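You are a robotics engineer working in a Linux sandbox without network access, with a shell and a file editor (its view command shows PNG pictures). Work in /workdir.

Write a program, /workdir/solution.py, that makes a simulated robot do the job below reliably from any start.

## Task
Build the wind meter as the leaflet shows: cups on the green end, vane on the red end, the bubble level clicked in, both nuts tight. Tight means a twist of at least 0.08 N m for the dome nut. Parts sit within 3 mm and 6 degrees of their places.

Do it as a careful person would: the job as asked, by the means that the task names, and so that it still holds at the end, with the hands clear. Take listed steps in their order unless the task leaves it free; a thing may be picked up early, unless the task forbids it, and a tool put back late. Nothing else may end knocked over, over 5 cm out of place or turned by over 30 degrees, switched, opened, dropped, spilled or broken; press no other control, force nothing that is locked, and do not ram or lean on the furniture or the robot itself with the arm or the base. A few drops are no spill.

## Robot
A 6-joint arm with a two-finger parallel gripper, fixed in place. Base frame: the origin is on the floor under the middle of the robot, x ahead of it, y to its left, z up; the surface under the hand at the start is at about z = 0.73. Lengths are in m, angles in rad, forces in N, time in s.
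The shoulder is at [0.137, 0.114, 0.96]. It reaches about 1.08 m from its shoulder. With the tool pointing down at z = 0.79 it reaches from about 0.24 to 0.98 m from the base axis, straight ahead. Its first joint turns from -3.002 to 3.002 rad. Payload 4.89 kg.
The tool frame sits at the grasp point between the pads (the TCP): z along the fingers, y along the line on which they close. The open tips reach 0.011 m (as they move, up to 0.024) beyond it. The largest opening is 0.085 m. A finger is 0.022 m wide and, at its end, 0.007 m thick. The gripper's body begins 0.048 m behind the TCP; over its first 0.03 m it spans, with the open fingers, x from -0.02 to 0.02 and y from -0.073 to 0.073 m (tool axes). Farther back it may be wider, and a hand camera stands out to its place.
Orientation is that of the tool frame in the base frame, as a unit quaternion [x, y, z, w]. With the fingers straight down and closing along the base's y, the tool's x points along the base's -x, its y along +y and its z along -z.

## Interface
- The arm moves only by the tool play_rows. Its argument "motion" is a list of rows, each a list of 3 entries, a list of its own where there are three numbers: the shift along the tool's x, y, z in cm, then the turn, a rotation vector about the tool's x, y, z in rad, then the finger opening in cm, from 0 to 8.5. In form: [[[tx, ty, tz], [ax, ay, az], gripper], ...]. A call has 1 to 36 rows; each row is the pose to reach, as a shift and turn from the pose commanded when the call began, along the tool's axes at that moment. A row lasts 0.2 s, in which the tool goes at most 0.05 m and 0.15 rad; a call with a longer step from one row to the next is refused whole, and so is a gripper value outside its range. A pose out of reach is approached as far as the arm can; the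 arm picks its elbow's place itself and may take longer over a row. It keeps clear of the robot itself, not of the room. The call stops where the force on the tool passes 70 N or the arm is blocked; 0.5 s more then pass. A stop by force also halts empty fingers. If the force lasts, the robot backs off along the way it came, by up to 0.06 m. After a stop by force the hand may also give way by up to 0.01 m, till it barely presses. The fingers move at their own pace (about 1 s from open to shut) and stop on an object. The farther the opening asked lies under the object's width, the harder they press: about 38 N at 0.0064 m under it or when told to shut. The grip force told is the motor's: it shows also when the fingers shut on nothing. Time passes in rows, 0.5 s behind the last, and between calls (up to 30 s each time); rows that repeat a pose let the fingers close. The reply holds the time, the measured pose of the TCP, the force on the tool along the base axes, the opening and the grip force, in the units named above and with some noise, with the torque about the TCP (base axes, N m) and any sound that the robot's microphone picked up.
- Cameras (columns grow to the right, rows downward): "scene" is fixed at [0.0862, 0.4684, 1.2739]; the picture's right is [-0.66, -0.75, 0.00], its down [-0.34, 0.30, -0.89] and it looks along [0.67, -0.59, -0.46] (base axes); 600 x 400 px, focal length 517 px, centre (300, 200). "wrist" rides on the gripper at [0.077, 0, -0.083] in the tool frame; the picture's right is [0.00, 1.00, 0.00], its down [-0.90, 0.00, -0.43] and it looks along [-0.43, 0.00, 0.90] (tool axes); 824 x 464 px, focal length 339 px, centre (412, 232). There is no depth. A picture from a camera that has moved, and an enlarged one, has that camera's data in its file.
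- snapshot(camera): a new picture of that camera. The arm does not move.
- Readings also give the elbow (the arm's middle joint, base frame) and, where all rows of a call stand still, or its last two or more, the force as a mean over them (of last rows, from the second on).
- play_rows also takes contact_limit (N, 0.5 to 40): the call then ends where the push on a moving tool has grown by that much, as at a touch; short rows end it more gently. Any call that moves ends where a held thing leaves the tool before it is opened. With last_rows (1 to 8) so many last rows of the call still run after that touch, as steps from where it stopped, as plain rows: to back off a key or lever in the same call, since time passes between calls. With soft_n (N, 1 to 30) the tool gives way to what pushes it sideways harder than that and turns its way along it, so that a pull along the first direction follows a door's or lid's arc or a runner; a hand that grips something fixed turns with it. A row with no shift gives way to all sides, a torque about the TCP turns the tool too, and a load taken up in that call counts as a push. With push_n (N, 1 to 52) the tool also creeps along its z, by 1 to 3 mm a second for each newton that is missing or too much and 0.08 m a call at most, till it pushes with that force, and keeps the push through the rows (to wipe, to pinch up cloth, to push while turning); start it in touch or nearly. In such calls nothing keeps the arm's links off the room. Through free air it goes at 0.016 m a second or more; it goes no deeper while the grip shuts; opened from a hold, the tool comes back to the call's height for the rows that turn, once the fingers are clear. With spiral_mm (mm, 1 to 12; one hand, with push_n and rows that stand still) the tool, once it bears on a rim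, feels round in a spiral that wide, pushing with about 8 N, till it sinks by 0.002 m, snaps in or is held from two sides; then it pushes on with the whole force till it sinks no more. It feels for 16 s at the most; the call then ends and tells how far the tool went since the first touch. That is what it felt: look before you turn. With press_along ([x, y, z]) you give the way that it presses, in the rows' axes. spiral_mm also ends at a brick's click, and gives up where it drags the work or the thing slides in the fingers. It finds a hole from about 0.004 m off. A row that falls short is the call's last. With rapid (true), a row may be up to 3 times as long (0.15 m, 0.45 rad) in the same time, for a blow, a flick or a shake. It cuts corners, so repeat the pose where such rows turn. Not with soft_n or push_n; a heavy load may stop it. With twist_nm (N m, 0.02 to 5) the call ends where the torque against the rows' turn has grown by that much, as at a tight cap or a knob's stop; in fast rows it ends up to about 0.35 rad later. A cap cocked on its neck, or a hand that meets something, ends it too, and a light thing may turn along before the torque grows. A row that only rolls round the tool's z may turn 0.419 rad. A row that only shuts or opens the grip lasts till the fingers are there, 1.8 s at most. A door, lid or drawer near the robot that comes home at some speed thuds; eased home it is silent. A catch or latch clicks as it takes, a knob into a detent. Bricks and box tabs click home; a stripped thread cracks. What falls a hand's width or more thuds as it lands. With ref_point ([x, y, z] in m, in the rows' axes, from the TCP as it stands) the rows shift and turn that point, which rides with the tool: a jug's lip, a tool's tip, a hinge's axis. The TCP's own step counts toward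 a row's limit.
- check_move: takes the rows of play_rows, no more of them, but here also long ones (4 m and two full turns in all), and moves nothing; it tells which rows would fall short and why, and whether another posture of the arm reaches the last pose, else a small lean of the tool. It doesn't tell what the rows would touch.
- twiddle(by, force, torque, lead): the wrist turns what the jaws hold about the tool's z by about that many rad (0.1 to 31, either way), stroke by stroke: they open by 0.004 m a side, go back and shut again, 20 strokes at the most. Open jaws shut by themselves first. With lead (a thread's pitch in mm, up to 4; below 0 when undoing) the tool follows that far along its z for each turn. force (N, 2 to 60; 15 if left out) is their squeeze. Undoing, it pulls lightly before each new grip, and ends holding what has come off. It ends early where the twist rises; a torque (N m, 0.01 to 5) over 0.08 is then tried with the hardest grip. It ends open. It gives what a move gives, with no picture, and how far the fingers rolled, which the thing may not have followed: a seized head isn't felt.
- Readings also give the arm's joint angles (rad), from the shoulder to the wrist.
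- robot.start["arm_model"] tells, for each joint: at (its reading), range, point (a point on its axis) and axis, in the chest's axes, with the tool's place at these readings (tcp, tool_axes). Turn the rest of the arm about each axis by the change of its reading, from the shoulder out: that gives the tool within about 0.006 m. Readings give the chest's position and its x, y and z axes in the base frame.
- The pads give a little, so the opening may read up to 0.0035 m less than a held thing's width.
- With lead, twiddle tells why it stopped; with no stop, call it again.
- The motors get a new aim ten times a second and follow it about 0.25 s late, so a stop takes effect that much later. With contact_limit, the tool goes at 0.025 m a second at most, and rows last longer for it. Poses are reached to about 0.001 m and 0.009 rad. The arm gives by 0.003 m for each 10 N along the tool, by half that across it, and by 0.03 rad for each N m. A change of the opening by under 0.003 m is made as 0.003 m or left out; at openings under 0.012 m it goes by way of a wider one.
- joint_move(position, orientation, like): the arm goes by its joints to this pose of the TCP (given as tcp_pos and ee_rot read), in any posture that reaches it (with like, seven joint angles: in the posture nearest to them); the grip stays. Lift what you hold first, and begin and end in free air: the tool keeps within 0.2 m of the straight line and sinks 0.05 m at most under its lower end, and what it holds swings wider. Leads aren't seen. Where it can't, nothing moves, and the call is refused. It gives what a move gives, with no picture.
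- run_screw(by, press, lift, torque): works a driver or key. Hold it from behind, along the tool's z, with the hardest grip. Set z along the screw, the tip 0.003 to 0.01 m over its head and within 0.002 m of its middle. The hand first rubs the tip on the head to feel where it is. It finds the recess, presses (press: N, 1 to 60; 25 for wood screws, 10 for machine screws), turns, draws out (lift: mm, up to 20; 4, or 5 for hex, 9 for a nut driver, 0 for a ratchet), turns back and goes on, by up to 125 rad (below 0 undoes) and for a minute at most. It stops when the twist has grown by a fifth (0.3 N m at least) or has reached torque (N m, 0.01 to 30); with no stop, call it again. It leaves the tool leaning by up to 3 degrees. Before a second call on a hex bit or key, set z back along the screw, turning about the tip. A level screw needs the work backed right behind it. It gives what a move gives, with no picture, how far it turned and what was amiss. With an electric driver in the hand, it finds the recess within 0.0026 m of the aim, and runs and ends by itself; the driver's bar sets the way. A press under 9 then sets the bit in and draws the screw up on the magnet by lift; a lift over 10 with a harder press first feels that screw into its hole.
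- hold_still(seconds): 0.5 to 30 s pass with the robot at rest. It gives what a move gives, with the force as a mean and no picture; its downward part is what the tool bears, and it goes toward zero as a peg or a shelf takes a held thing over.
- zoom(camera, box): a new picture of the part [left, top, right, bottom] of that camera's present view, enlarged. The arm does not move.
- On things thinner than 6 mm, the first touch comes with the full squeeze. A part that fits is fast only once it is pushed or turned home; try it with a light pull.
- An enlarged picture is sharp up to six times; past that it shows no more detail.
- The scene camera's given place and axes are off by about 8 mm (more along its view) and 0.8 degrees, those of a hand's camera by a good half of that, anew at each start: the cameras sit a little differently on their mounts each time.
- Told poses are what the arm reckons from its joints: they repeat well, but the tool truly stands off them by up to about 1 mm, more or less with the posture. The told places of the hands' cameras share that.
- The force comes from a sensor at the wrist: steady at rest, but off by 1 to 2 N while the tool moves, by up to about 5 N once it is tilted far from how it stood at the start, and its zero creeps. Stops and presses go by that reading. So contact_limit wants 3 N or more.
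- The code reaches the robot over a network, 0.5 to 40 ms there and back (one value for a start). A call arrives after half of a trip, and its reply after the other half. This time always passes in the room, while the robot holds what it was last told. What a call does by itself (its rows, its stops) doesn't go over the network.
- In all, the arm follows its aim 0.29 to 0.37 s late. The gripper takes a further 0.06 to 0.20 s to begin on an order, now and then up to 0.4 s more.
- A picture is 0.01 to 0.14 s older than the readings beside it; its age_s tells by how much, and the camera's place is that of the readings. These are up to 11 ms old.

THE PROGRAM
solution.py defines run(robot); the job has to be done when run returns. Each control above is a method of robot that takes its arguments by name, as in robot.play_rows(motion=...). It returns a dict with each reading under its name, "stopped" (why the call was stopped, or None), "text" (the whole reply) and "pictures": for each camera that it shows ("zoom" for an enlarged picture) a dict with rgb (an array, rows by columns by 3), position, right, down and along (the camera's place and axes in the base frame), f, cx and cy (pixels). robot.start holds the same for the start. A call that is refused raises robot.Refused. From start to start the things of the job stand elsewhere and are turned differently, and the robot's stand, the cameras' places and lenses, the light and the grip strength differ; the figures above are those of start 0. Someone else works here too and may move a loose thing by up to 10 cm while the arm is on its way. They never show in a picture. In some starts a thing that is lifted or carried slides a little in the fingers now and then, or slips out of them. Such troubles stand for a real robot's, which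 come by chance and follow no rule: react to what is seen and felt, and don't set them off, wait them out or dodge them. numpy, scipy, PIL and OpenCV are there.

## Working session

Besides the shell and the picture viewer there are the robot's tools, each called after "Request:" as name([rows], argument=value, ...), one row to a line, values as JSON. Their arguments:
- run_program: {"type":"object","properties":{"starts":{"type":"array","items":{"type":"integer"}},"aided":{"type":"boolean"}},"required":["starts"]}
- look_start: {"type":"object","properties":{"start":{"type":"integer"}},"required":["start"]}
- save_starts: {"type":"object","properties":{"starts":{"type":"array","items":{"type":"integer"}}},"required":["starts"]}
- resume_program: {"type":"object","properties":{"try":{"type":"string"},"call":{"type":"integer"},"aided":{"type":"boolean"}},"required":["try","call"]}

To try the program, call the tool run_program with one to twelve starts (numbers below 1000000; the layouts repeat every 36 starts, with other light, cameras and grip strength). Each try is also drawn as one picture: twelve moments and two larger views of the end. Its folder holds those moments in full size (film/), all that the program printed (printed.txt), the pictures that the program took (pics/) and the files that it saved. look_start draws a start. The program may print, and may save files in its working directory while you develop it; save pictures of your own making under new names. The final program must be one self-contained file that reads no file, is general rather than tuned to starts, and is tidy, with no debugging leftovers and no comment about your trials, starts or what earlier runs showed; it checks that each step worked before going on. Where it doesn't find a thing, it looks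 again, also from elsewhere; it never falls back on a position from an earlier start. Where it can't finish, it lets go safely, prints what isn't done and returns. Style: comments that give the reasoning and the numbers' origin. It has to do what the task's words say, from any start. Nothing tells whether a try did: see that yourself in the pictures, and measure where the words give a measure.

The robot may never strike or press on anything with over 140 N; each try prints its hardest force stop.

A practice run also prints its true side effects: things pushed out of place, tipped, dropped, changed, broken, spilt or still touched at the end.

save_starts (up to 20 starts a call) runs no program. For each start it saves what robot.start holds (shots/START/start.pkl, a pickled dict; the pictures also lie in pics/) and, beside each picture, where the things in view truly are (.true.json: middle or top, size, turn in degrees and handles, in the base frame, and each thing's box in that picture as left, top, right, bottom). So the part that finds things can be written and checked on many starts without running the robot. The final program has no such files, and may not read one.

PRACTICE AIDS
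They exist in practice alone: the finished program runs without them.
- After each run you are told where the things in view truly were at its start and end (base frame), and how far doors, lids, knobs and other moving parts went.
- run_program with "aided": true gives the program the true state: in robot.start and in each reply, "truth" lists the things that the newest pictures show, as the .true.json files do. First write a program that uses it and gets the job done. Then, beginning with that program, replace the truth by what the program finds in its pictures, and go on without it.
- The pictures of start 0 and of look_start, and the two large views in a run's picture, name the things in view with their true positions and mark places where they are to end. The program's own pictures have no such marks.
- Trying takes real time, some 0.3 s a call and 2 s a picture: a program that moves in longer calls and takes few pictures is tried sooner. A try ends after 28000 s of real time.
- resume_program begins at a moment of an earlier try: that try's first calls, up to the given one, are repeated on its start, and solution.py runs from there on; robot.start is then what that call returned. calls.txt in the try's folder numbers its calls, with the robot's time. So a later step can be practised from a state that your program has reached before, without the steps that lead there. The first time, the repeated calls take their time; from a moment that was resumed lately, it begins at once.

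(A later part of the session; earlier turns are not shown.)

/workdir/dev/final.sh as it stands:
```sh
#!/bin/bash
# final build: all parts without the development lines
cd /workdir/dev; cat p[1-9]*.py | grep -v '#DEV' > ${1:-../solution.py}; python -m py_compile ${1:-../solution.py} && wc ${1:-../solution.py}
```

```bash
cd /workdir/dev; ./final.sh; cp ../solution.py ../final_v3.py; python chk.py | cut -c1-200 | head -20
```

```text
  2657  18115 140808 ../solution.py
unused local face skin
unused local right edge_maps
unused local down edge_maps
unused local move spread
unused local axis spread
unused local layer search
unused local yaws likely_places
unused local turning locate_anyhow
unused local turns proposals
unused local correction misses
unused local axis stands
unused local width round_grips
unused local tips round_grips
unused local width stem_grips
unused local middle stem_grips
unused local tips tipping_grips
unused local middle tipping_grips
unused local space choose_seat
unused local disc hunt
unused local others spare_places
```

Request:
run_program(starts=[26,27])

```text
start 26: the program ran to its end; ended at 1400 s after 736 calls; force stops 0; side effects: none; picture: runs/041_start26/film.png
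truly, at the start (base frame, m): cross arm on its foot middle [0.929, -0.109, 0.806], turned 103.0 degrees; speed sensor middle [0.74, -0.093, 0.742], turned -142.0 degrees; tall housing middle [0.803, -0.007, 0.763], turned -90.0 degrees; ball bearing middle [0.803, 0.055, 0.752], turned -90.0 degrees; cup hub middle [0.806, 0.276, 0.749], turned 153.0 degrees; wind cup middle [0.974, 0.266, 0.744], turned -177.0 degrees; wind cup middle [0.95, 0.126, 0.764], turned 90.0 degrees; wind cup middle [0.888, 0.126, 0.764], turned 90.0 degrees; direction sensor middle [0.746, -0.206, 0.742], turned -64.0 degrees; short housing middle [0.734, -0.467, 0.752], turned 142.0 degrees; ball bearing middle [0.803, -0.305, 0.752], turned -90.0 degrees; vane hub middle [0.811, -0.422, 0.749], turned 81.0 degrees; vane tail middle [0.906, -0.39, 0.783], turned -90.0 degrees; vane pointer middle [0.981, -0.367, 0.761], turned -90.0 degrees; dome nut middle [0.832, 0.109, 0.747], turned 49.0 degrees; dome nut middle [0.747, -0.409, 0.747], turned 169.0 degrees
truly, at the end (base frame, m): cross arm on its foot middle [0.909, -0.104, 0.806], turned 90.0 degrees; tall housing middle [0.909, -0.22, 0.815], turned -104.0 degrees; cup hub middle [0.909, -0.219, 0.854], turned -164.0 degrees; wind cup middle [0.929, -0.173, 0.86], turned 76.0 degrees; wind cup middle [0.941, -0.258, 0.861], turned -44.0 degrees; wind cup middle [0.86, -0.226, 0.861], turned -164.0 degrees; short housing middle [0.908, 0.011, 0.804], turned 171.0 degrees; vane hub middle [0.908, 0.011, 0.832], turned -32.0 degrees; vane tail middle [0.852, 0.046, 0.853], turned 148.0 degrees; vane pointer middle [0.984, -0.367, 0.761], turned -85.0 degrees; dome nut middle [0.832, 0.109, 0.747], turned 50.0 degrees; dome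 nut middle [0.747, -0.409, 0.747], turned 169.0 degrees; bubble level middle [0.909, -0.104, 0.796], turned -74.0 degrees
Done: find the parts.
Done: bring the cross arm within reach.
Done: click the bubble level in.
Done: put the speed sensor on.
Done: put the direction sensor on.
Done: put the tall housing on.
Done: put the short housing on.
Done: press the green end's bearing on.
Done: press the red end's bearing on.
Done: put the cup hub on.
Done: put the vane hub on.
Done: plug the first cup in.
Done: plug the second cup in.
Done: plug the third cup in.
Trouble: there is no place to look at the cross arm from
Trouble: there is no place to look at the cross arm from
Trouble: the vane tail is not where it was
Done: plug the tail in.
Trouble: the fingers missed the vane pointer
Trouble: the fingers met something at the vane pointer
Trouble: the fingers met something at the vane pointer
Trouble: the fingers met something at the vane pointer
Trouble: the fingers met something at the vane pointer
Trouble: the fingers met something at the vane pointer
Trouble: the fingers met something at the vane pointer
Trouble: the fingers met something at the vane pointer
Giving up, as the fingers met something at the vane pointer. Not done: plug the pointer in; turn the cups as drawn; turn the vane as drawn; screw the green end's nut tight; screw the red end's nut tight.

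start 27: the program ran to its end; ended at 1808 s after 763 calls; force stops 0; side effects: none; picture: runs/041_start27/film.png
truly, at the start (base frame, m): cross arm on its foot middle [0.768, -0.175, 0.806], turned -90.0 degrees; speed sensor middle [0.886, -0.062, 0.742], turned -148.0 degrees; tall housing middle [0.61, -0.069, 0.763], turned 72.0 degrees; ball bearing middle [0.653, 0.005, 0.752], turned -90.0 degrees; cup hub middle [0.625, 0.099, 0.749], turned -112.0 degrees; wind cup middle [0.877, 0.107, 0.748], turned -69.0 degrees; wind cup middle [0.821, 0.111, 0.746], turned 91.0 degrees; wind cup middle [0.72, 0.125, 0.744], turned -177.0 degrees; direction sensor middle [0.867, -0.121, 0.742], turned -179.0 degrees; short housing middle [0.868, -0.192, 0.752], turned -171.0 degrees; ball bearing middle [0.653, -0.355, 0.752], turned -90.0 degrees; vane hub middle [0.6, -0.175, 0.749], turned 100.0 degrees; vane tail middle [0.756, -0.44, 0.783], turned -90.0 degrees; vane pointer middle [0.831, -0.417, 0.761], turned -90.0 degrees; dome nut middle [0.698, 0.202, 0.747], turned -106.0 degrees; dome nut middle [0.59, -0.297, 0.747], turned 14.0 degrees
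truly, at the end (base frame, m): cross arm on its foot middle [0.766, -0.174, 0.806], turned -92.0 degrees; tall housing middle [0.771, -0.059, 0.815], turned 87.0 degrees; cup hub middle [0.77, -0.059, 0.854], turned 28.0 degrees; wind cup middle [0.732, -0.027, 0.86], turned 148.0 degrees; wind cup middle [0.762, -0.109, 0.86], turned -92.0 degrees; wind cup middle [0.817, -0.041, 0.86], turned 28.0 degrees; short housing middle [0.763, -0.289, 0.804], turned -172.0 degrees; vane hub middle [0.762, -0.289, 0.832], turned -92.0 degrees; vane tail middle [0.764, -0.225, 0.856], turned 88.0 degrees; vane pointer middle [0.761, -0.33, 0.835], turned -92.0 degrees; dome nut middle [0.77, -0.059, 0.875], turned -123.0 degrees; dome nut middle [0.762, -0.289, 0.853], turned 29.0 degrees; bubble level middle [0.766, -0.174, 0.796], turned -110.0 degrees; left bearing peg middle [0.653, 0.005, 0.745], turned -90.0 degrees; right bearing peg middle [0.653, -0.355, 0.745], turned -90.0 degrees; green kit board middle [0.748, -0.175, 0.734], turned -90.0 degrees
Done: find the parts.
Done: bring the cross arm within reach.
Trouble: the tip of a shaft is not where it was
Trouble: the part slipped out of the fingers
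Trouble: there is no place to look at the bubble level from
Trouble: there is no place to look at the bubble level from
Done: click the bubble level in.
Done: put the speed sensor on.
Done: put the direction sensor on.
Done: put the tall housing on.
Done: put the short housing on.
Done: press the green end's bearing on.
Done: press the red end's bearing on.
Done: put the cup hub on.
Done: put the vane hub on.
Done: plug the first cup in.
Done: plug the second cup in.
Done: plug the third cup in.
Done: plug the tail in.
Done: plug the pointer in.
Done: turn the cups as drawn.
Done: turn the vane as drawn.
Done: screw the green end's nut tight.
Done: screw the red end's nut tight.
The wind meter is built.
```

```bash
cd /workdir/runs/041_start26; ls; ls film; tail -5 printed.txt; wc -l calls.txt; sed -n '470,740p' calls.txt | cut -c1-200 | awk 'NR<=3'; cat /workdir/dev/pl.py; cat /workdir/dev/lg.sh
```

```text
calls.txt
film
film.png
pics
printed.txt
solution.py
00_0s.png
01_57s.png
02_131s.png
03_200s.png
04_279s.png
05_347s.png
06_478s.png
07_594s.png
08_819s.png
09_1018s.png
10_1322s.png
11_1400s.png
Trouble: the fingers met something at the vane pointer
Trouble: the fingers met something at the vane pointer
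Trouble: the fingers met something at the vane pointer
Trouble: the fingers met something at the vane pointer
Giving up, as the fingers met something at the vane pointer. Not done: plug the pointer in; turn the cups as drawn; turn the vane as drawn; screw the green end's nut tight; screw the red end's nut tight.
736 calls.txt
470 838.2 s play_rows
471 838.2 s zoom
472 843.6 s play_rows
"""list the pictures of a run with the hand's pose: pl.py RUN from to"""
exec(open('/workdir/dev/tl.py').read())
import json,glob,os
run=sys.argv[1]; a,b=int(sys.argv[2]),int(sys.argv[3])
for f in sorted(glob.glob(f'/workdir/runs/{run}/pics/*.json'),key=lambda f:int(os.path.basename(f).split('_')[0])):
    n=int(os.path.basename(f).split('_')[0])
    if a<=n<=b:
        p=json.load(open(f)); e=np.array(p['position']); d=np.array(p['along'])
        ray=np.array(p['right'])*(412-p['cx'])/p['f']+np.array(p['down'])*(232-p['cy'])/p['f']+d
        print(os.path.basename(f)[:-5],(e*1e3).round(),'f',round(p['f']),'at .74',((e+ray*(.745-e[2])/ray[2])*1e3).round()[:2],'at .85',((e+ray*(.85-e[2])/ray[2])*1e3).round()[:2])
#!/bin/bash
# compact log: lg.sh run
head -3000 /workdir/runs/$1/log.txt | sed -E 's/stops so far: [0-9]+, the hardest at [0-9]+ N( \| )?//; s/\(the readings are from after.*//; s/np.float64//g; s/ +/ /g; s/\[ /[/g; s/ \]/]/g; s/-0\. /0 /g; s/\. / /g' | grep -vE '^ \[[0-9]+ [a-z_]+\] $' | grep -v '^ tile' | cut -c1-${2:-220}
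```

View /workdir/runs/041_start26/film.png

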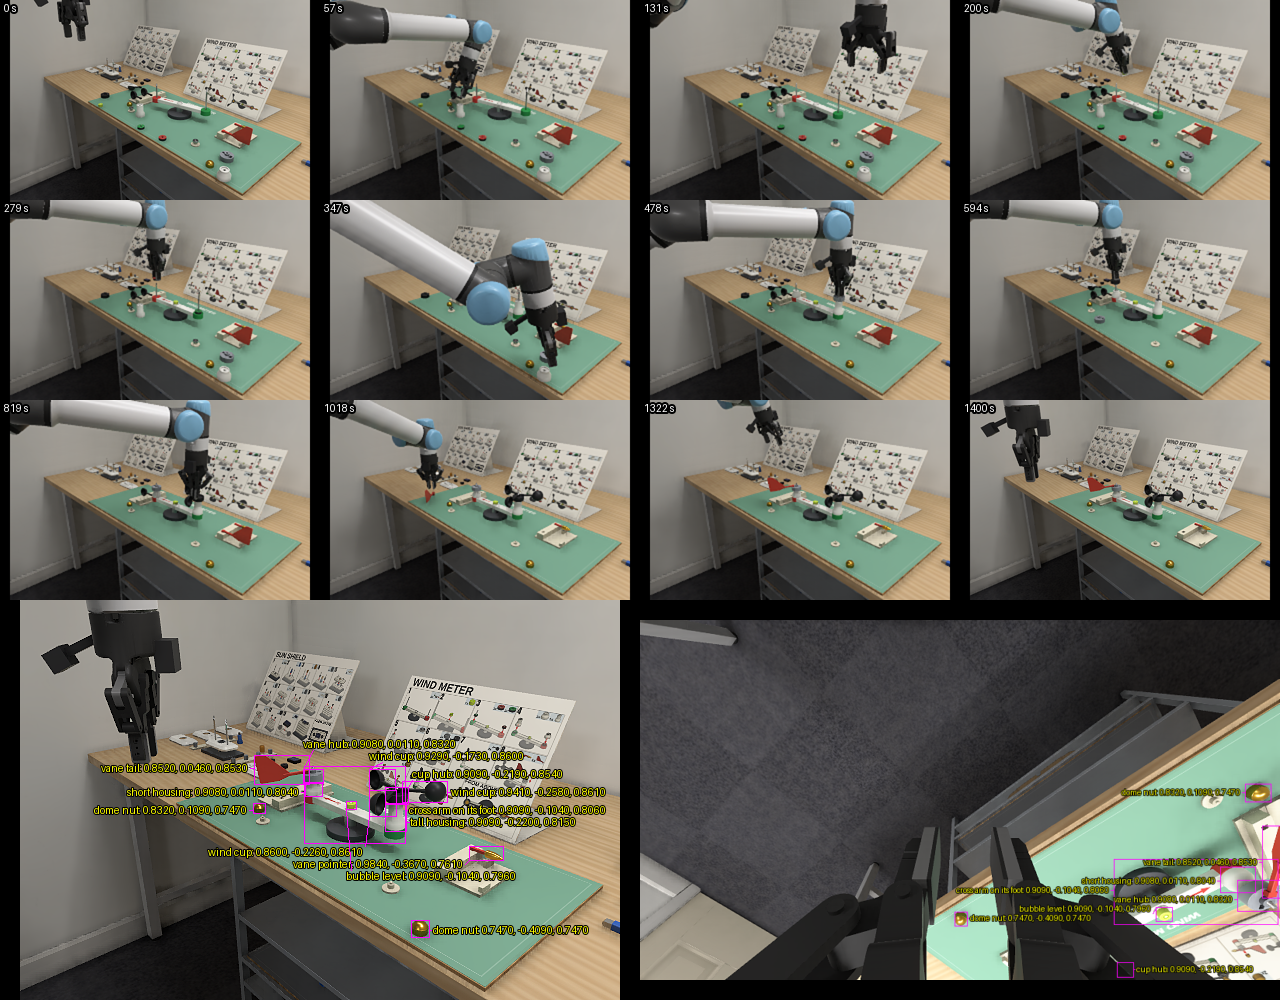

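```bash
cd /workdir/dev; python pl.py 041_start26 520 740 | cut -c1-140; sed -n '520,680p' ../runs/041_start26/calls.txt | awk '{printf "%s:%s:%s ", $1,$2,substr($4,1,4)} END{print ""}'; cat d_dev.py | head -80; cat e7.py; cat e9.py
```

```text
521_zoom [ 883. -124.  966.] f 760 at .74 [ 934. -285.] at .85 [ 910. -209.]
524_zoom [ 865. -175.  982.] f 1430 at .74 [1003. -301.] at .85 [ 942. -245.]
530_zoom [ 881. -224. 1006.] f 580 at .74 [ 992. -268.] at .85 [ 948. -250.]
532_zoom [ 858. -314.  982.] f 790 at .74 [1018. -195.] at .85 [ 947. -248.]
534_zoom [ 847. -351.  927.] f 580 at .74 [ 922. -391.] at .85 [ 879. -368.]
536_zoom [ 824. -431.  914.] f 732 at .74 [ 915. -396.] at .85 [ 859. -418.]
541_zoom [ 906. -414.  885.] f 339 at .74 [ 906. -381.] at .85 [ 906. -406.]
544_zoom [ 717. -401. 1110.] f 508 at .74 [ 798. -401.] at .85 [ 774. -401.]
546_zoom [ 718. -121. 1110.] f 508 at .74 [ 799. -121.] at .85 [ 776. -121.]
548_zoom [ 717.  160. 1109.] f 508 at .74 [798. 160.] at .85 [775. 160.]
550_zoom [ 851.  160. 1084.] f 508 at .74 [1007.  158.] at .85 [958. 159.]
553_zoom [ 852. -121. 1085.] f 508 at .74 [1008. -122.] at .85 [ 960. -122.]
555_zoom [ 804. -401. 1061.] f 508 at .74 [1007. -402.] at .85 [ 940. -401.]
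557_zoom [ 595. -400. 1060.] f 508 at .74 [ 797. -401.] at .85 [ 730. -401.]
559_zoom [ 594. -120. 1061.] f 508 at .74 [ 796. -121.] at .85 [ 729. -121.]
561_zoom [ 595.  160. 1059.] f 508 at .74 [797. 159.] at .85 [730. 159.]
563_zoom [ 805.  160. 1059.] f 508 at .74 [1007.  158.] at .85 [939. 159.]
565_zoom [ 804. -120. 1060.] f 508 at .74 [1006. -121.] at .85 [ 938. -121.]
567_zoom [ 804. -400. 1060.] f 508 at .74 [1008. -401.] at .85 [ 940. -401.]
569_zoom [732. 172. 886.] f 339 at .74 [843. 262.] at .85 [760. 195.]
576_zoom [803. 217. 931.] f 655 at .74 [790. 228.] at .85 [797. 221.]
578_zoom [677. 271. 915.] f 715 at .74 [814. 204.] at .85 [729. 245.]
580_zoom [ 717. -400. 1111.] f 508 at .74 [ 800. -402.] at .85 [ 776. -401.]
582_zoom [ 796. -121. 1119.] f 508 at .74 [ 801. -120.] at .85 [ 800. -121.]
584_zoom [ 769.  159. 1118.] f 508 at .74 [800. 159.] at .85 [792. 159.]
586_zoom [ 851.  159. 1086.] f 508 at .74 [1008.  159.] at .85 [960. 159.]
588_zoom [ 852. -121. 1086.] f 508 at .74 [1009. -121.] at .85 [ 960. -121.]
591_zoom [ 805. -400. 1060.] f 508 at .74 [1007. -402.] at .85 [ 940. -402.]
594_zoom [817. 228. 942.] f 687 at .74 [793. 230.] at .85 [806. 229.]
596_zoom [743. 316. 903.] f 790 at .74 [825. 206.] at .85 [771. 279.]
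602_zoom [891. 302. 860.] f 1573 at .74 [851. 264.] at .85 [888. 299.]
605_zoom [908.  39. 979.] f 771 at .74 [912.   2.] at .85 [910.  19.]
607_zoom [906. 115. 979.] f 983 at .74 [914. -37.] at .85 [910.  31.]
609_zoom [908.  58. 976.] f 1569 at .74 [916. -65.] at .85 [912.  -9.]
615_zoom [ 882.  -28. 1043.] f 699 at .74 [931. -61.] at .85 [914. -50.]
617_zoom [806. -29. 978.] f 641 at .74 [997. -69.] at .85 [911. -51.]
619_zoom [ 890. -315.  882.] f 925 at .74 [ 989. -362.] at .85 [ 913. -326.]
621_zoom [ 858. -368.  864.] f 1131 at .74 [ 995. -364.] at .85 [ 874. -368.]
631_zoom [ 890. -315.  882.] f 931 at .74 [ 988. -363.] at .85 [ 913. -326.]
633_zoom [ 835. -368.  883.] f 1356 at .74 [ 994. -364.] at .85 [ 874. -367.]
642_zoom [ 716. -401. 1108.] f 508 at .74 [ 801. -402.] at .85 [ 776. -401.]
644_zoom [ 716. -120. 1108.] f 508 at .74 [ 801. -121.] at .85 [ 776. -121.]
646_zoom [ 716.  160. 1108.] f 508 at .74 [801. 159.] at .85 [776. 159.]
648_zoom [ 852.  159. 1084.] f 508 at .74 [1007.  159.] at .85 [959. 159.]
650_zoom [ 851. -121. 1084.] f 508 at .74 [1010. -121.] at .85 [ 961. -121.]
652_zoom [ 804. -401. 1060.] f 508 at .74 [1006. -401.] at .85 [ 939. -401.]
654_zoom [ 893. -315.  880.] f 881 at .74 [ 991. -362.] at .85 [ 915. -325.]
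657_zoom [ 839. -369.  882.] f 1300 at .74 [ 996. -364.] at .85 [ 875. -368.]
663_zoom [ 594. -400. 1060.] f 508 at .74 [ 797. -400.] at .85 [ 729. -400.]
665_zoom [ 595. -121. 1059.] f 508 at .74 [ 797. -120.] at .85 [ 729. -120.]
667_zoom [ 594.  159. 1059.] f 508 at .74 [796. 158.] at .85 [728. 159.]
669_zoom [ 804.  159. 1059.] f 508 at .74 [1006.  159.] at .85 [939. 159.]
671_zoom [ 805. -121. 1060.] f 508 at .74 [1007. -122.] at .85 [ 940. -122.]
673_zoom [ 804. -401. 1060.] f 508 at .74 [1006. -401.] at .85 [ 939. -401.]
675_zoom [ 893. -315.  881.] f 881 at .74 [ 991. -362.] at .85 [ 915. -326.]
677_zoom [ 838. -368.  882.] f 1305 at .74 [ 996. -363.] at .85 [ 876. -367.]
683_zoom [ 717. -401. 1109.] f 508 at .74 [ 800. -401.] at .85 [ 776. -401.]
686_zoom [ 796. -121. 1117.] f 508 at .74 [ 802. -121.] at .85 [ 800. -121.]
688_zoom [ 769.  159. 1116.] f 508 at .74 [801. 158.] at .85 [792. 158.]
690_zoom [ 851.  160. 1084.] f 508 at .74 [1008.  158.] at .85 [959. 158.]
692_zoom [ 851. -121. 1085.] f 508 at .74 [1009. -122.] at .85 [ 960. -122.]
694_zoom [ 804. -401. 1059.] f 508 at .74 [1007. -402.] at .85 [ 939. -401.]
696_zoom [ 893. -314.  881.] f 881 at .74 [ 991. -361.] at .85 [ 915. -325.]
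698_zoom [ 839. -368.  883.] f 1299 at .74 [ 997. -363.] at .85 [ 877. -366.]
704_zoom [ 654. -401. 1090.] f 508 at .74 [ 799. -403.] at .85 [ 755. -402.]
706_zoom [ 653. -120. 1089.] f 508 at .74 [ 799. -122.] at .85 [ 754. -121.]
708_zoom [ 654.  159. 1089.] f 508 at .74 [799. 157.] at .85 [755. 158.]
710_zoom [ 863.  159. 1089.] f 508 at .74 [1008.  159.] at .85 [963. 159.]
712_zoom [ 863. -121. 1090.] f 508 at .74 [1009. -121.] at .85 [ 965. -121.]
714_zoom [ 816. -401. 1067.] f 508 at .74 [1007. -402.] at .85 [ 945. -402.]
717_zoom [ 892. -316.  881.] f 884 at .74 [ 991. -361.] at .85 [ 915. -326.]
719_zoom [ 838. -368.  883.] f 1305 at .74 [ 996. -363.] at .85 [ 876. -367.]
725_zoom [ 717. -400. 1109.] f 508 at .74 [ 800. -401.] at .85 [ 776. -401.]
727_zoom [ 716. -120. 1109.] f 508 at .74 [ 800. -122.] at .85 [ 776. -121.]
729_zoom [ 717.  159. 1108.] f 508 at .74 [801. 158.] at .85 [776. 159.]
731_zoom [ 851.  160. 1084.] f 508 at .74 [1007.  157.] at .85 [959. 158.]
733_zoom [ 851. -121. 1085.] f 508 at .74 [1008. -122.] at .85 [ 960. -122.]
735_zoom [ 804. -401. 1060.] f 508 at .74 [1006. -401.] at .85 [ 939. -401.]
737_zoom [ 893. -315.  881.] f 887 at .74 [ 991. -362.] at .85 [ 915. -326.]
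739_zoom [ 839. -367.  882.] f 1305 at .74 [ 996. -363.] at .85 [ 875. -366.]
520:934.7:play 521:934.7:zoom 522:937.9:play 523:937.9:zoom 524:940.8:play 525:940.8:zoom 526:955.9:play 527:955.9:zoom 528:957.0:play 529:959.7:play 530:961.2:play 531:962.5:play 532:966.1:play 533:966.1:zoom 534:968.9:play 535:969.0:zoom 536:975.5:play 537:975.5:zoom 538:978.4:play 539:978.4:zoom 540:981.1:play 541:981.2:zoom 542:983.1:play 543:983.1:zoom 544:985.8:play 545:985.8:zoom 546:988.5:play 547:989.8:play 548:989.8:zoom 549:1006.1:play 550:1007.4:play 551:1007.4:zoom 552:1010.2:play 553:1010.2:zoom 554:1018.0:play 555:1018.9:play 556:1020.8:play 557:1022.4:play 558:1022.4:zoom 559:1023.9:play 560:1029.3:play 561:1029.3:zoom 562:1031.6:play 563:1031.6:zoom 564:1033.7:play 565:1033.7:zoom 566:1035.0:play 567:1039.7:play 568:1041.2:play 569:1042.3:play 570:1044.8:play 571:1044.8:zoom 572:1047.5:play 573:1047.5:zoom 574:1052.0:play 575:1052.0:zoom 576:1054.8:play 577:1054.8:zoom 578:1061.1:play 579:1061.9:play 580:1064.6:play 581:1066.9:play 582:1072.8:play 583:1074.5:play 584:1075.5:play 585:1079.9:play 586:1079.9:zoom 587:1082.5:play 588:1082.5:zoom 589:1087.9:play 590:1088.9:play 591:1090.9:play 592:1091.8:play 593:1093.5:play 594:1095.2:play 595:1096.1:play 596:1101.2:play 597:1101.2:zoom 598:1104.2:play 599:1104.2:zoom 600:1106.9:play 601:1106.9:zoom 602:1109.0:play 603:1109.0:zoom 604:1111.8:play 605:1111.8:zoom 606:1114.5:play 607:1114.5:zoom 608:1126.5:play 609:1126.5:zoom 610:1129.4:play 611:1129.4:zoom 612:1135.8:play 613:1136.6:play 614:1138.2:play 615:1139.1:play 616:1143.7:play 617:1143.7:zoom 618:1146.3:play 619:1146.3:zoom 620:1149.0:play 621:1149.0:zoom 622:1151.2:play 623:1151.2:zoom 624:1153.9:play 625:1153.9:zoom 626:1156.6:play 627:1156.6:zoom 628:1168.5:play 629:1168.5:zoom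 630:1171.4:play 631:1171.4:zoom 632:1177.8:play 633:1178.7:play 634:1180.5:play 635:1181.4:play 636:1186.5:play 637:1186.5:zoom 638:1189.5:play 639:1189.5:zoom 640:1192.6:play 641:1192.6:zoom 642:1194.7:play 643:1194.7:zoom 644:1197.4:play 645:1197.4:zoom 646:1200.2:play 647:1200.2:zoom 648:1211.8:play 649:1211.8:zoom 650:1214.7:play 651:1214.7:zoom 652:1220.7:play 653:1221.5:play 654:1223.3:play 655:1224.2:play 656:1229.4:play 657:1229.4:zoom 658:1232.2:play 659:1232.2:zoom 660:1235.1:play 661:1235.1:zoom 662:1237.5:play 663:1237.5:zoom 664:1240.4:play 665:1240.4:zoom 666:1243.1:play 667:1243.1:zoom 668:1255.2:play 669:1255.2:zoom 670:1258.0:play 671:1258.1:zoom 672:1263.3:play 673:1264.1:play 674:1266.0:play 675:1266.9:play 676:1272.0:play 677:1272.0:zoom 678:1274.8:play 679:1274.8:zoom 680:1277.5:play 


# ---- development harness ----
import pickle, time, os, re, traceback
np.set_printoptions(precision=2, suppress=True, linewidth=200)
def show(T): return np.r_[T[:3,3]*1e3,Rotation.from_matrix(T[:3,:3]).as_euler('ZYX',degrees=True)].round(1)
class Cap(BaseException): pass
MAXCALLS=1500; MAXWALL=4500; T0=time.monotonic()
class Spy:
    def __init__(s,r): s._r=r; s.start=r.start; s.Refused=r.Refused; s.n=0; s.clock=0
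    def __getattr__(s,k):
        f=getattr(s._r,k)
        def g(**kw):
            if s.n>MAXCALLS or time.monotonic()-T0>MAXWALL: print('CAP REACHED'); raise Cap()
            s.n+=1; r=f(**kw); s.clock=r.get('clock',s.clock)
            extra=[l for l in r['text'].split('\n') if l.strip() and not re.match(r'\s*(clock|tcp_pos|ee_rot|ft_|grip_w|grasp_f|joint angles|elbow|chest|mean force|zoom|picture|joints allow)',l)]
            extra=[l for l in extra if not l.startswith('stops so far')]
            if extra and k!='zoom' and VERBOSE: print('      [%d %s]'%(s.n,k),re.sub('the force on the tool changed.*?tool got','CONTACT',' | '.join(extra))[:300])
            return r
        return g
VERBOSE=True
_print=print; LOG=[]
def print(*a,**k):
    if not LOG: LOG.append(open('log.txt','w'))
    _print(*a,file=LOG[0],flush=True)
    if str(a[0]).startswith('Trouble'):
        TROUBLES[0]+=1
        if TROUBLES[0]>=MAXTROUBLE: raise Cap()
TROUBLES=[0]; MAXTROUBLE=99
TILES=[0]
def tile(label,views,shape,place,size=330):
    TILES[0]+=1; print('      tile',TILES[0],label)
    for i,v in enumerate(views):
        im=(255*(v.rgb/255.)**.65).astype(np.uint8); uv=v.project(apply(place,v.outline(shape,place,400)[0]))
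        a=v.project(apply(place,shape.skin)); lo,hi=np.maximum(a.min(0),0),np.minimum(a.max(0),v.size); c=(lo+hi)/2; k=size/((hi-lo).max()*1.25+10)
        M=np.array([[-k,0,size/2+k*c[0]],[0,-k,size/2+k*c[1]]]); im=cv2.warpAffine(im,M,(size,size),flags=cv2.INTER_CUBIC)
        for x,y in np.round(uv@M[:,:2].T+M[:,2]).astype(int):
            if 0<=x<size and 0<=y<size: im[y,x]=(255,0,255)
        cv2.putText(im,'%d %s'%(TILES[0],label),(2,12),0,.42,(255,255,0)); cv2.imwrite('t%03d_%d.jpg'%(TILES[0],i),im[...,::-1],[1,93])

def dump_held(job,v,kind):
    pickle.dump(dict(png=cv2.imencode('.png',v.rgb)[1],told=v.told,camera=v.camera,hand=v.hand,opening=v.opening,focal=v.focal,centre=v.centre,
        name=job.held.shape.name,place=job.held.place,down=job.down,kind=kind),open('held_%04d.pkl'%job.arm.robot.n,'wb'))
def save_state(job):
    """pickles the job without reference to its classes"""
    seen={}
    def enc(o):
        if isinstance(o,Shape): return ('#shape',o.name)
        if isinstance(o,Spy): return ('#robot',)
        if isinstance(o,list) and o and isinstance(o[0],View): return []
        if type(o).__name__ in globals() and type(o) is globals()[type(o).__name__] and hasattr(o,'__dict__'):
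            if id(o) in seen: return ('#ref',id(o))
            seen[id(o)]=1; return ('#obj',id(o),type(o).__name__,{k:enc(v) for k,v in o.__dict__.items() if not callable(v) or isinstance(v,Spy)})
        if isinstance(o,list): return [enc(v) for v in o]
        if isinstance(o,tuple): return ('#tuple',[enc(v) for v in o])
        if isinstance(o,dict): return ('#dict',[(enc(k),enc(v)) for k,v in o.items()])
        return o
    pickle.dump(enc(job),open('state_%d.pkl'%job.arm.robot.n,'wb'))
def load_state(f,spy):
    seen={}; shapes={v.name:v for v in list(globals().values()) if isinstance(v,Shape)}
    def dec(o):
        if isinstance(o,list): return [dec(v) for v in o]
        if isinstance(o,tuple):
            if o[0]=='#shape': return shapes[o[1]]
            if o[0]=='#robot': return spy
            if o[0]=='#ref': return seen[o[1]]
            if o[0]=='#tuple': return tuple(dec(v) for v in o[1])
            if o[0]=='#dict': return {dec(k):dec(v) for k,v in o[1]}
            x=seen[o[1]]=object.__new__(globals()[o[2]])
            for k,v in o[3].items(): setattr(x,k,dec(v))
            return x
        return o
    spy.n=int(re.findall(r'state_(\d+)',f)[0]); return dec(pickle.load(open(f,'rb')))
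def resume_state(spy,pattern):
    import glob
    best=None
    for f in glob.glob('/workdir/runs/'+pattern):
        job=load_state(f,spy); d=length(job.arm.place[:3,3]-spy.start['tcp_pos'])
        if best is None or d<best[0]: best=(d,f)
    print('resumed',best); job=load_state(best[1],spy); Thing.score=1.0

def run(robot):
    spy=Spy(robot)
    if RESUME: job=resume_state(spy,RESUME)
    else: job=Job(spy); job.k=0
    steps=job.steps()
    try:
        while job.k<min(len(steps),LAST):
            print('##',job.k,steps[job.k][0],'call',spy.n,'t',spy.clock,'wall',round(time.monotonic()-T0)); job.arm.told=''; save_state(job)
            job.attempt(*steps[job.k][1:]); job.k+=1
        print('## done call',spy.n,'t',spy.clock); job.arm.told=''; save_state(job)
        job.look_at([job.cross_arm]+job.fitted,job.cross_arm.points,job.over(job.green),50*DEG,distance=.3)
    except Trouble as e: print('GAVE UP',e); _print('GAVE UP',job.k,e)
    except Cap: _print('CAP'); return
    except Exception: print(traceback.format_exc()); _print('CRASH'); return
    try: job.withdraw()
    except Exception: print(traceback.format_exc())
LAST=20; MAXTROUBLE=12; MAXWALL=4800
RESUME=None

KEYS={(.2895,-.374):'A',(.5427,.1406):'B'}
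PLAN={'A':[('carry',LEVEL,1),('carry',SPEED_SENSOR,1),('carry',TALL_HOUSING,1),('carry',BEARING,1),('draw',VANE_HUB,1),('carry',CUP_HUB,2),('socket',CUP,1),('socket',TAIL,1),('carry',NUT,1)],
      'B':[('held',DIRECTION_SENSOR,1),('mid',SHORT_HOUSING,1),('carry',VANE_HUB,1),('draw',CUP_HUB,1),('held',VANE_HUB,4),('held',CUP,2),('held',POINTER,1),('held',NUT,2)]}
class Dropper(Job):
    plan=[]; counts={}
    def due(s,when):
        k=(when,s.held.shape); s.counts[k]=s.counts.get(k,0)+1
        return k+(s.counts[k],) in s.plan
    def drop(s):
        arm=s.arm; o=arm.opening; print('DROP',s.held.shape.name,show(arm.place@s.held.place)); arm.loaded=False
        arm.move(opening=arm.width+8*MM,rest=4); arm.grip(o); arm.loaded=True; print('   width',arm.width,arm.holding)
        raise Trouble('dropped by the harness')
    def carry(s,*a,**k):
        r=super().carry(*a,**k)
        if s.due('carry'): s.drop()
        return r
    def check_held(s):
        if s.fit_to_use and s.held.shape and s.arm.place[2,3]>.83 and s.due('held'): s.drop()
        super().check_held()
    def lower(s,seat,*a):
        if s.held.shape in PEGGED and s.due('socket'):
            s.arm.feel(-10*MM*Z); s.drop()
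        elif s.held.shape is SHORT_HOUSING and s.due('mid'):
            s.arm.feel(-14*MM*Z); s.drop()
        super().lower(seat,*a)
    def rise(s,h,rest=0):
        super().rise(h,rest)
        if rest and s.held and s.held.shape in HUBS:
            s.ups=getattr(s,'ups',0)+1
            if s.ups>=4 and s.due('draw'): s.drop()
def run(robot):
    spy=Spy(robot); job=Dropper(spy); job.k=0
    Dropper.plan=PLAN.get(next((v for k,v in KEYS.items() if length(np.array(robot.start['tcp_pos'][:2])-k)<.003),None),[])
    steps=job.steps()
    try:
        while job.k<len(steps):
            print('##',job.k,steps[job.k][0],'call',spy.n,'t',spy.clock,'wall',round(time.monotonic()-T0)); job.arm.told=''; save_state(job)
            job.attempt(*steps[job.k][1:]); job.k+=1
        print('## done call',spy.n,'t',spy.clock); job.arm.told=''; save_state(job)
    except Trouble as e: print('GAVE UP',e); _print('GAVE UP',job.k,e)
    except Cap: _print('CAP'); return
    except Exception: print(traceback.format_exc()); _print('CRASH'); return
    try: job.withdraw()
    except Exception: print(traceback.format_exc())
MAXTROUBLE=22; MAXWALL=5400
```

Request:
save_starts(starts=[26,27])

```text
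shots/26: start.pkl, pics/000_scene.true.json, pics/000_wrist.true.json
shots/27: start.pkl, pics/000_scene.true.json, pics/000_wrist.true.json
```

```bash
cd /workdir/dev; python - <<'EOF'
import cv2,numpy as np
ims=[cv2.imread(f'/workdir/runs/041_start26/pics/{n}_zoom.png') for n in (619,621,631,633,536,541)]
cv2.imwrite('/tmp/a.png',cv2.resize(np.vstack([np.hstack(ims[k:k+2]) for k in (0,2,4)]),None,fx=.85,fy=.85,interpolation=cv2.INTER_AREA))
EOF
cat tl.py | head -30
```

```text
import glob,json,pickle,time,sys,os
from PIL import Image
for f in sorted(glob.glob("/workdir/dev/p[1-8]*.py")): exec(compile(open(f).read(),f,'exec'))
np.set_printoptions(precision=4, suppress=True, linewidth=200)
def load(f):
    d=json.load(open(f[:-4]+'.json')); d={k:(np.array(v) if isinstance(v,list) else v) for k,v in d.items()}
    d['rgb']=np.array(Image.open(f).convert('RGB')); return d
COR0=shift(np.array([-2.9213,-0.7908,-0.7435])*MM)@turn(np.array([-13.6588,3.9999,10.2507])*MM)
def zooms(run): return sorted(glob.glob(f'/workdir/runs/{run}/pics/*zoom.png'))
def draw(v,items,crop=True,size=400,gamma=.7):
    im=(255*(v.rgb/255.)**gamma).astype(np.uint8).copy(); allp=[]
    for sh,T in items:
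        uv=v.project(apply(T,v.outline(sh,T,900)[0])); allp.append(uv)
    uv=np.concatenate(allp)
    if len(uv)==0: return np.zeros((size,size,3),np.uint8)
    lo,hi=uv.min(0),uv.max(0); c=(lo+hi)/2; h=(hi-lo).max()/2*1.12+5; k=size/2/h
    M=np.array([[-k,0,size/2+k*c[0]],[0,-k,size/2+k*c[1]]]); im=cv2.warpAffine(im,M,(size,size),flags=cv2.INTER_CUBIC)
    for p in uv@M[:,:2].T+M[:,2]:
        x,y=np.round(p).astype(int)
        if 0<=x<size-1 and 0<=y<size-1: im[y:y+1+(size>380),x:x+1+(size>380)]=(255,0,255)
    return im
def sheet(rows,f='/workdir/pics/m.png'):
    R=[np.hstack([np.pad(i,((0,max(j.shape[0] for j in r)-i.shape[0]),(0,4),(0,0))) for i in r]) for r in rows]
    Image.fromarray(np.vstack([np.pad(r,((0,4),(0,max(j.shape[1] for j in R)-r.shape[1]),(0,0))) for r in R])).save(f)
def grid(tiles,n,f='/workdir/pics/m.png'): sheet([tiles[i:i+n] for i in range(0,len(tiles),n)],f)
def show(T): return np.r_[T[:3,3]*1e3,Rotation.from_matrix(T[:3,:3]).as_euler('ZYX',degrees=True)].round(2)
def sharp(vs,sh,T,sig=.2*MM):
    s=[]
    for v in vs:
        P,W=v.outline(sh,T,700)
```

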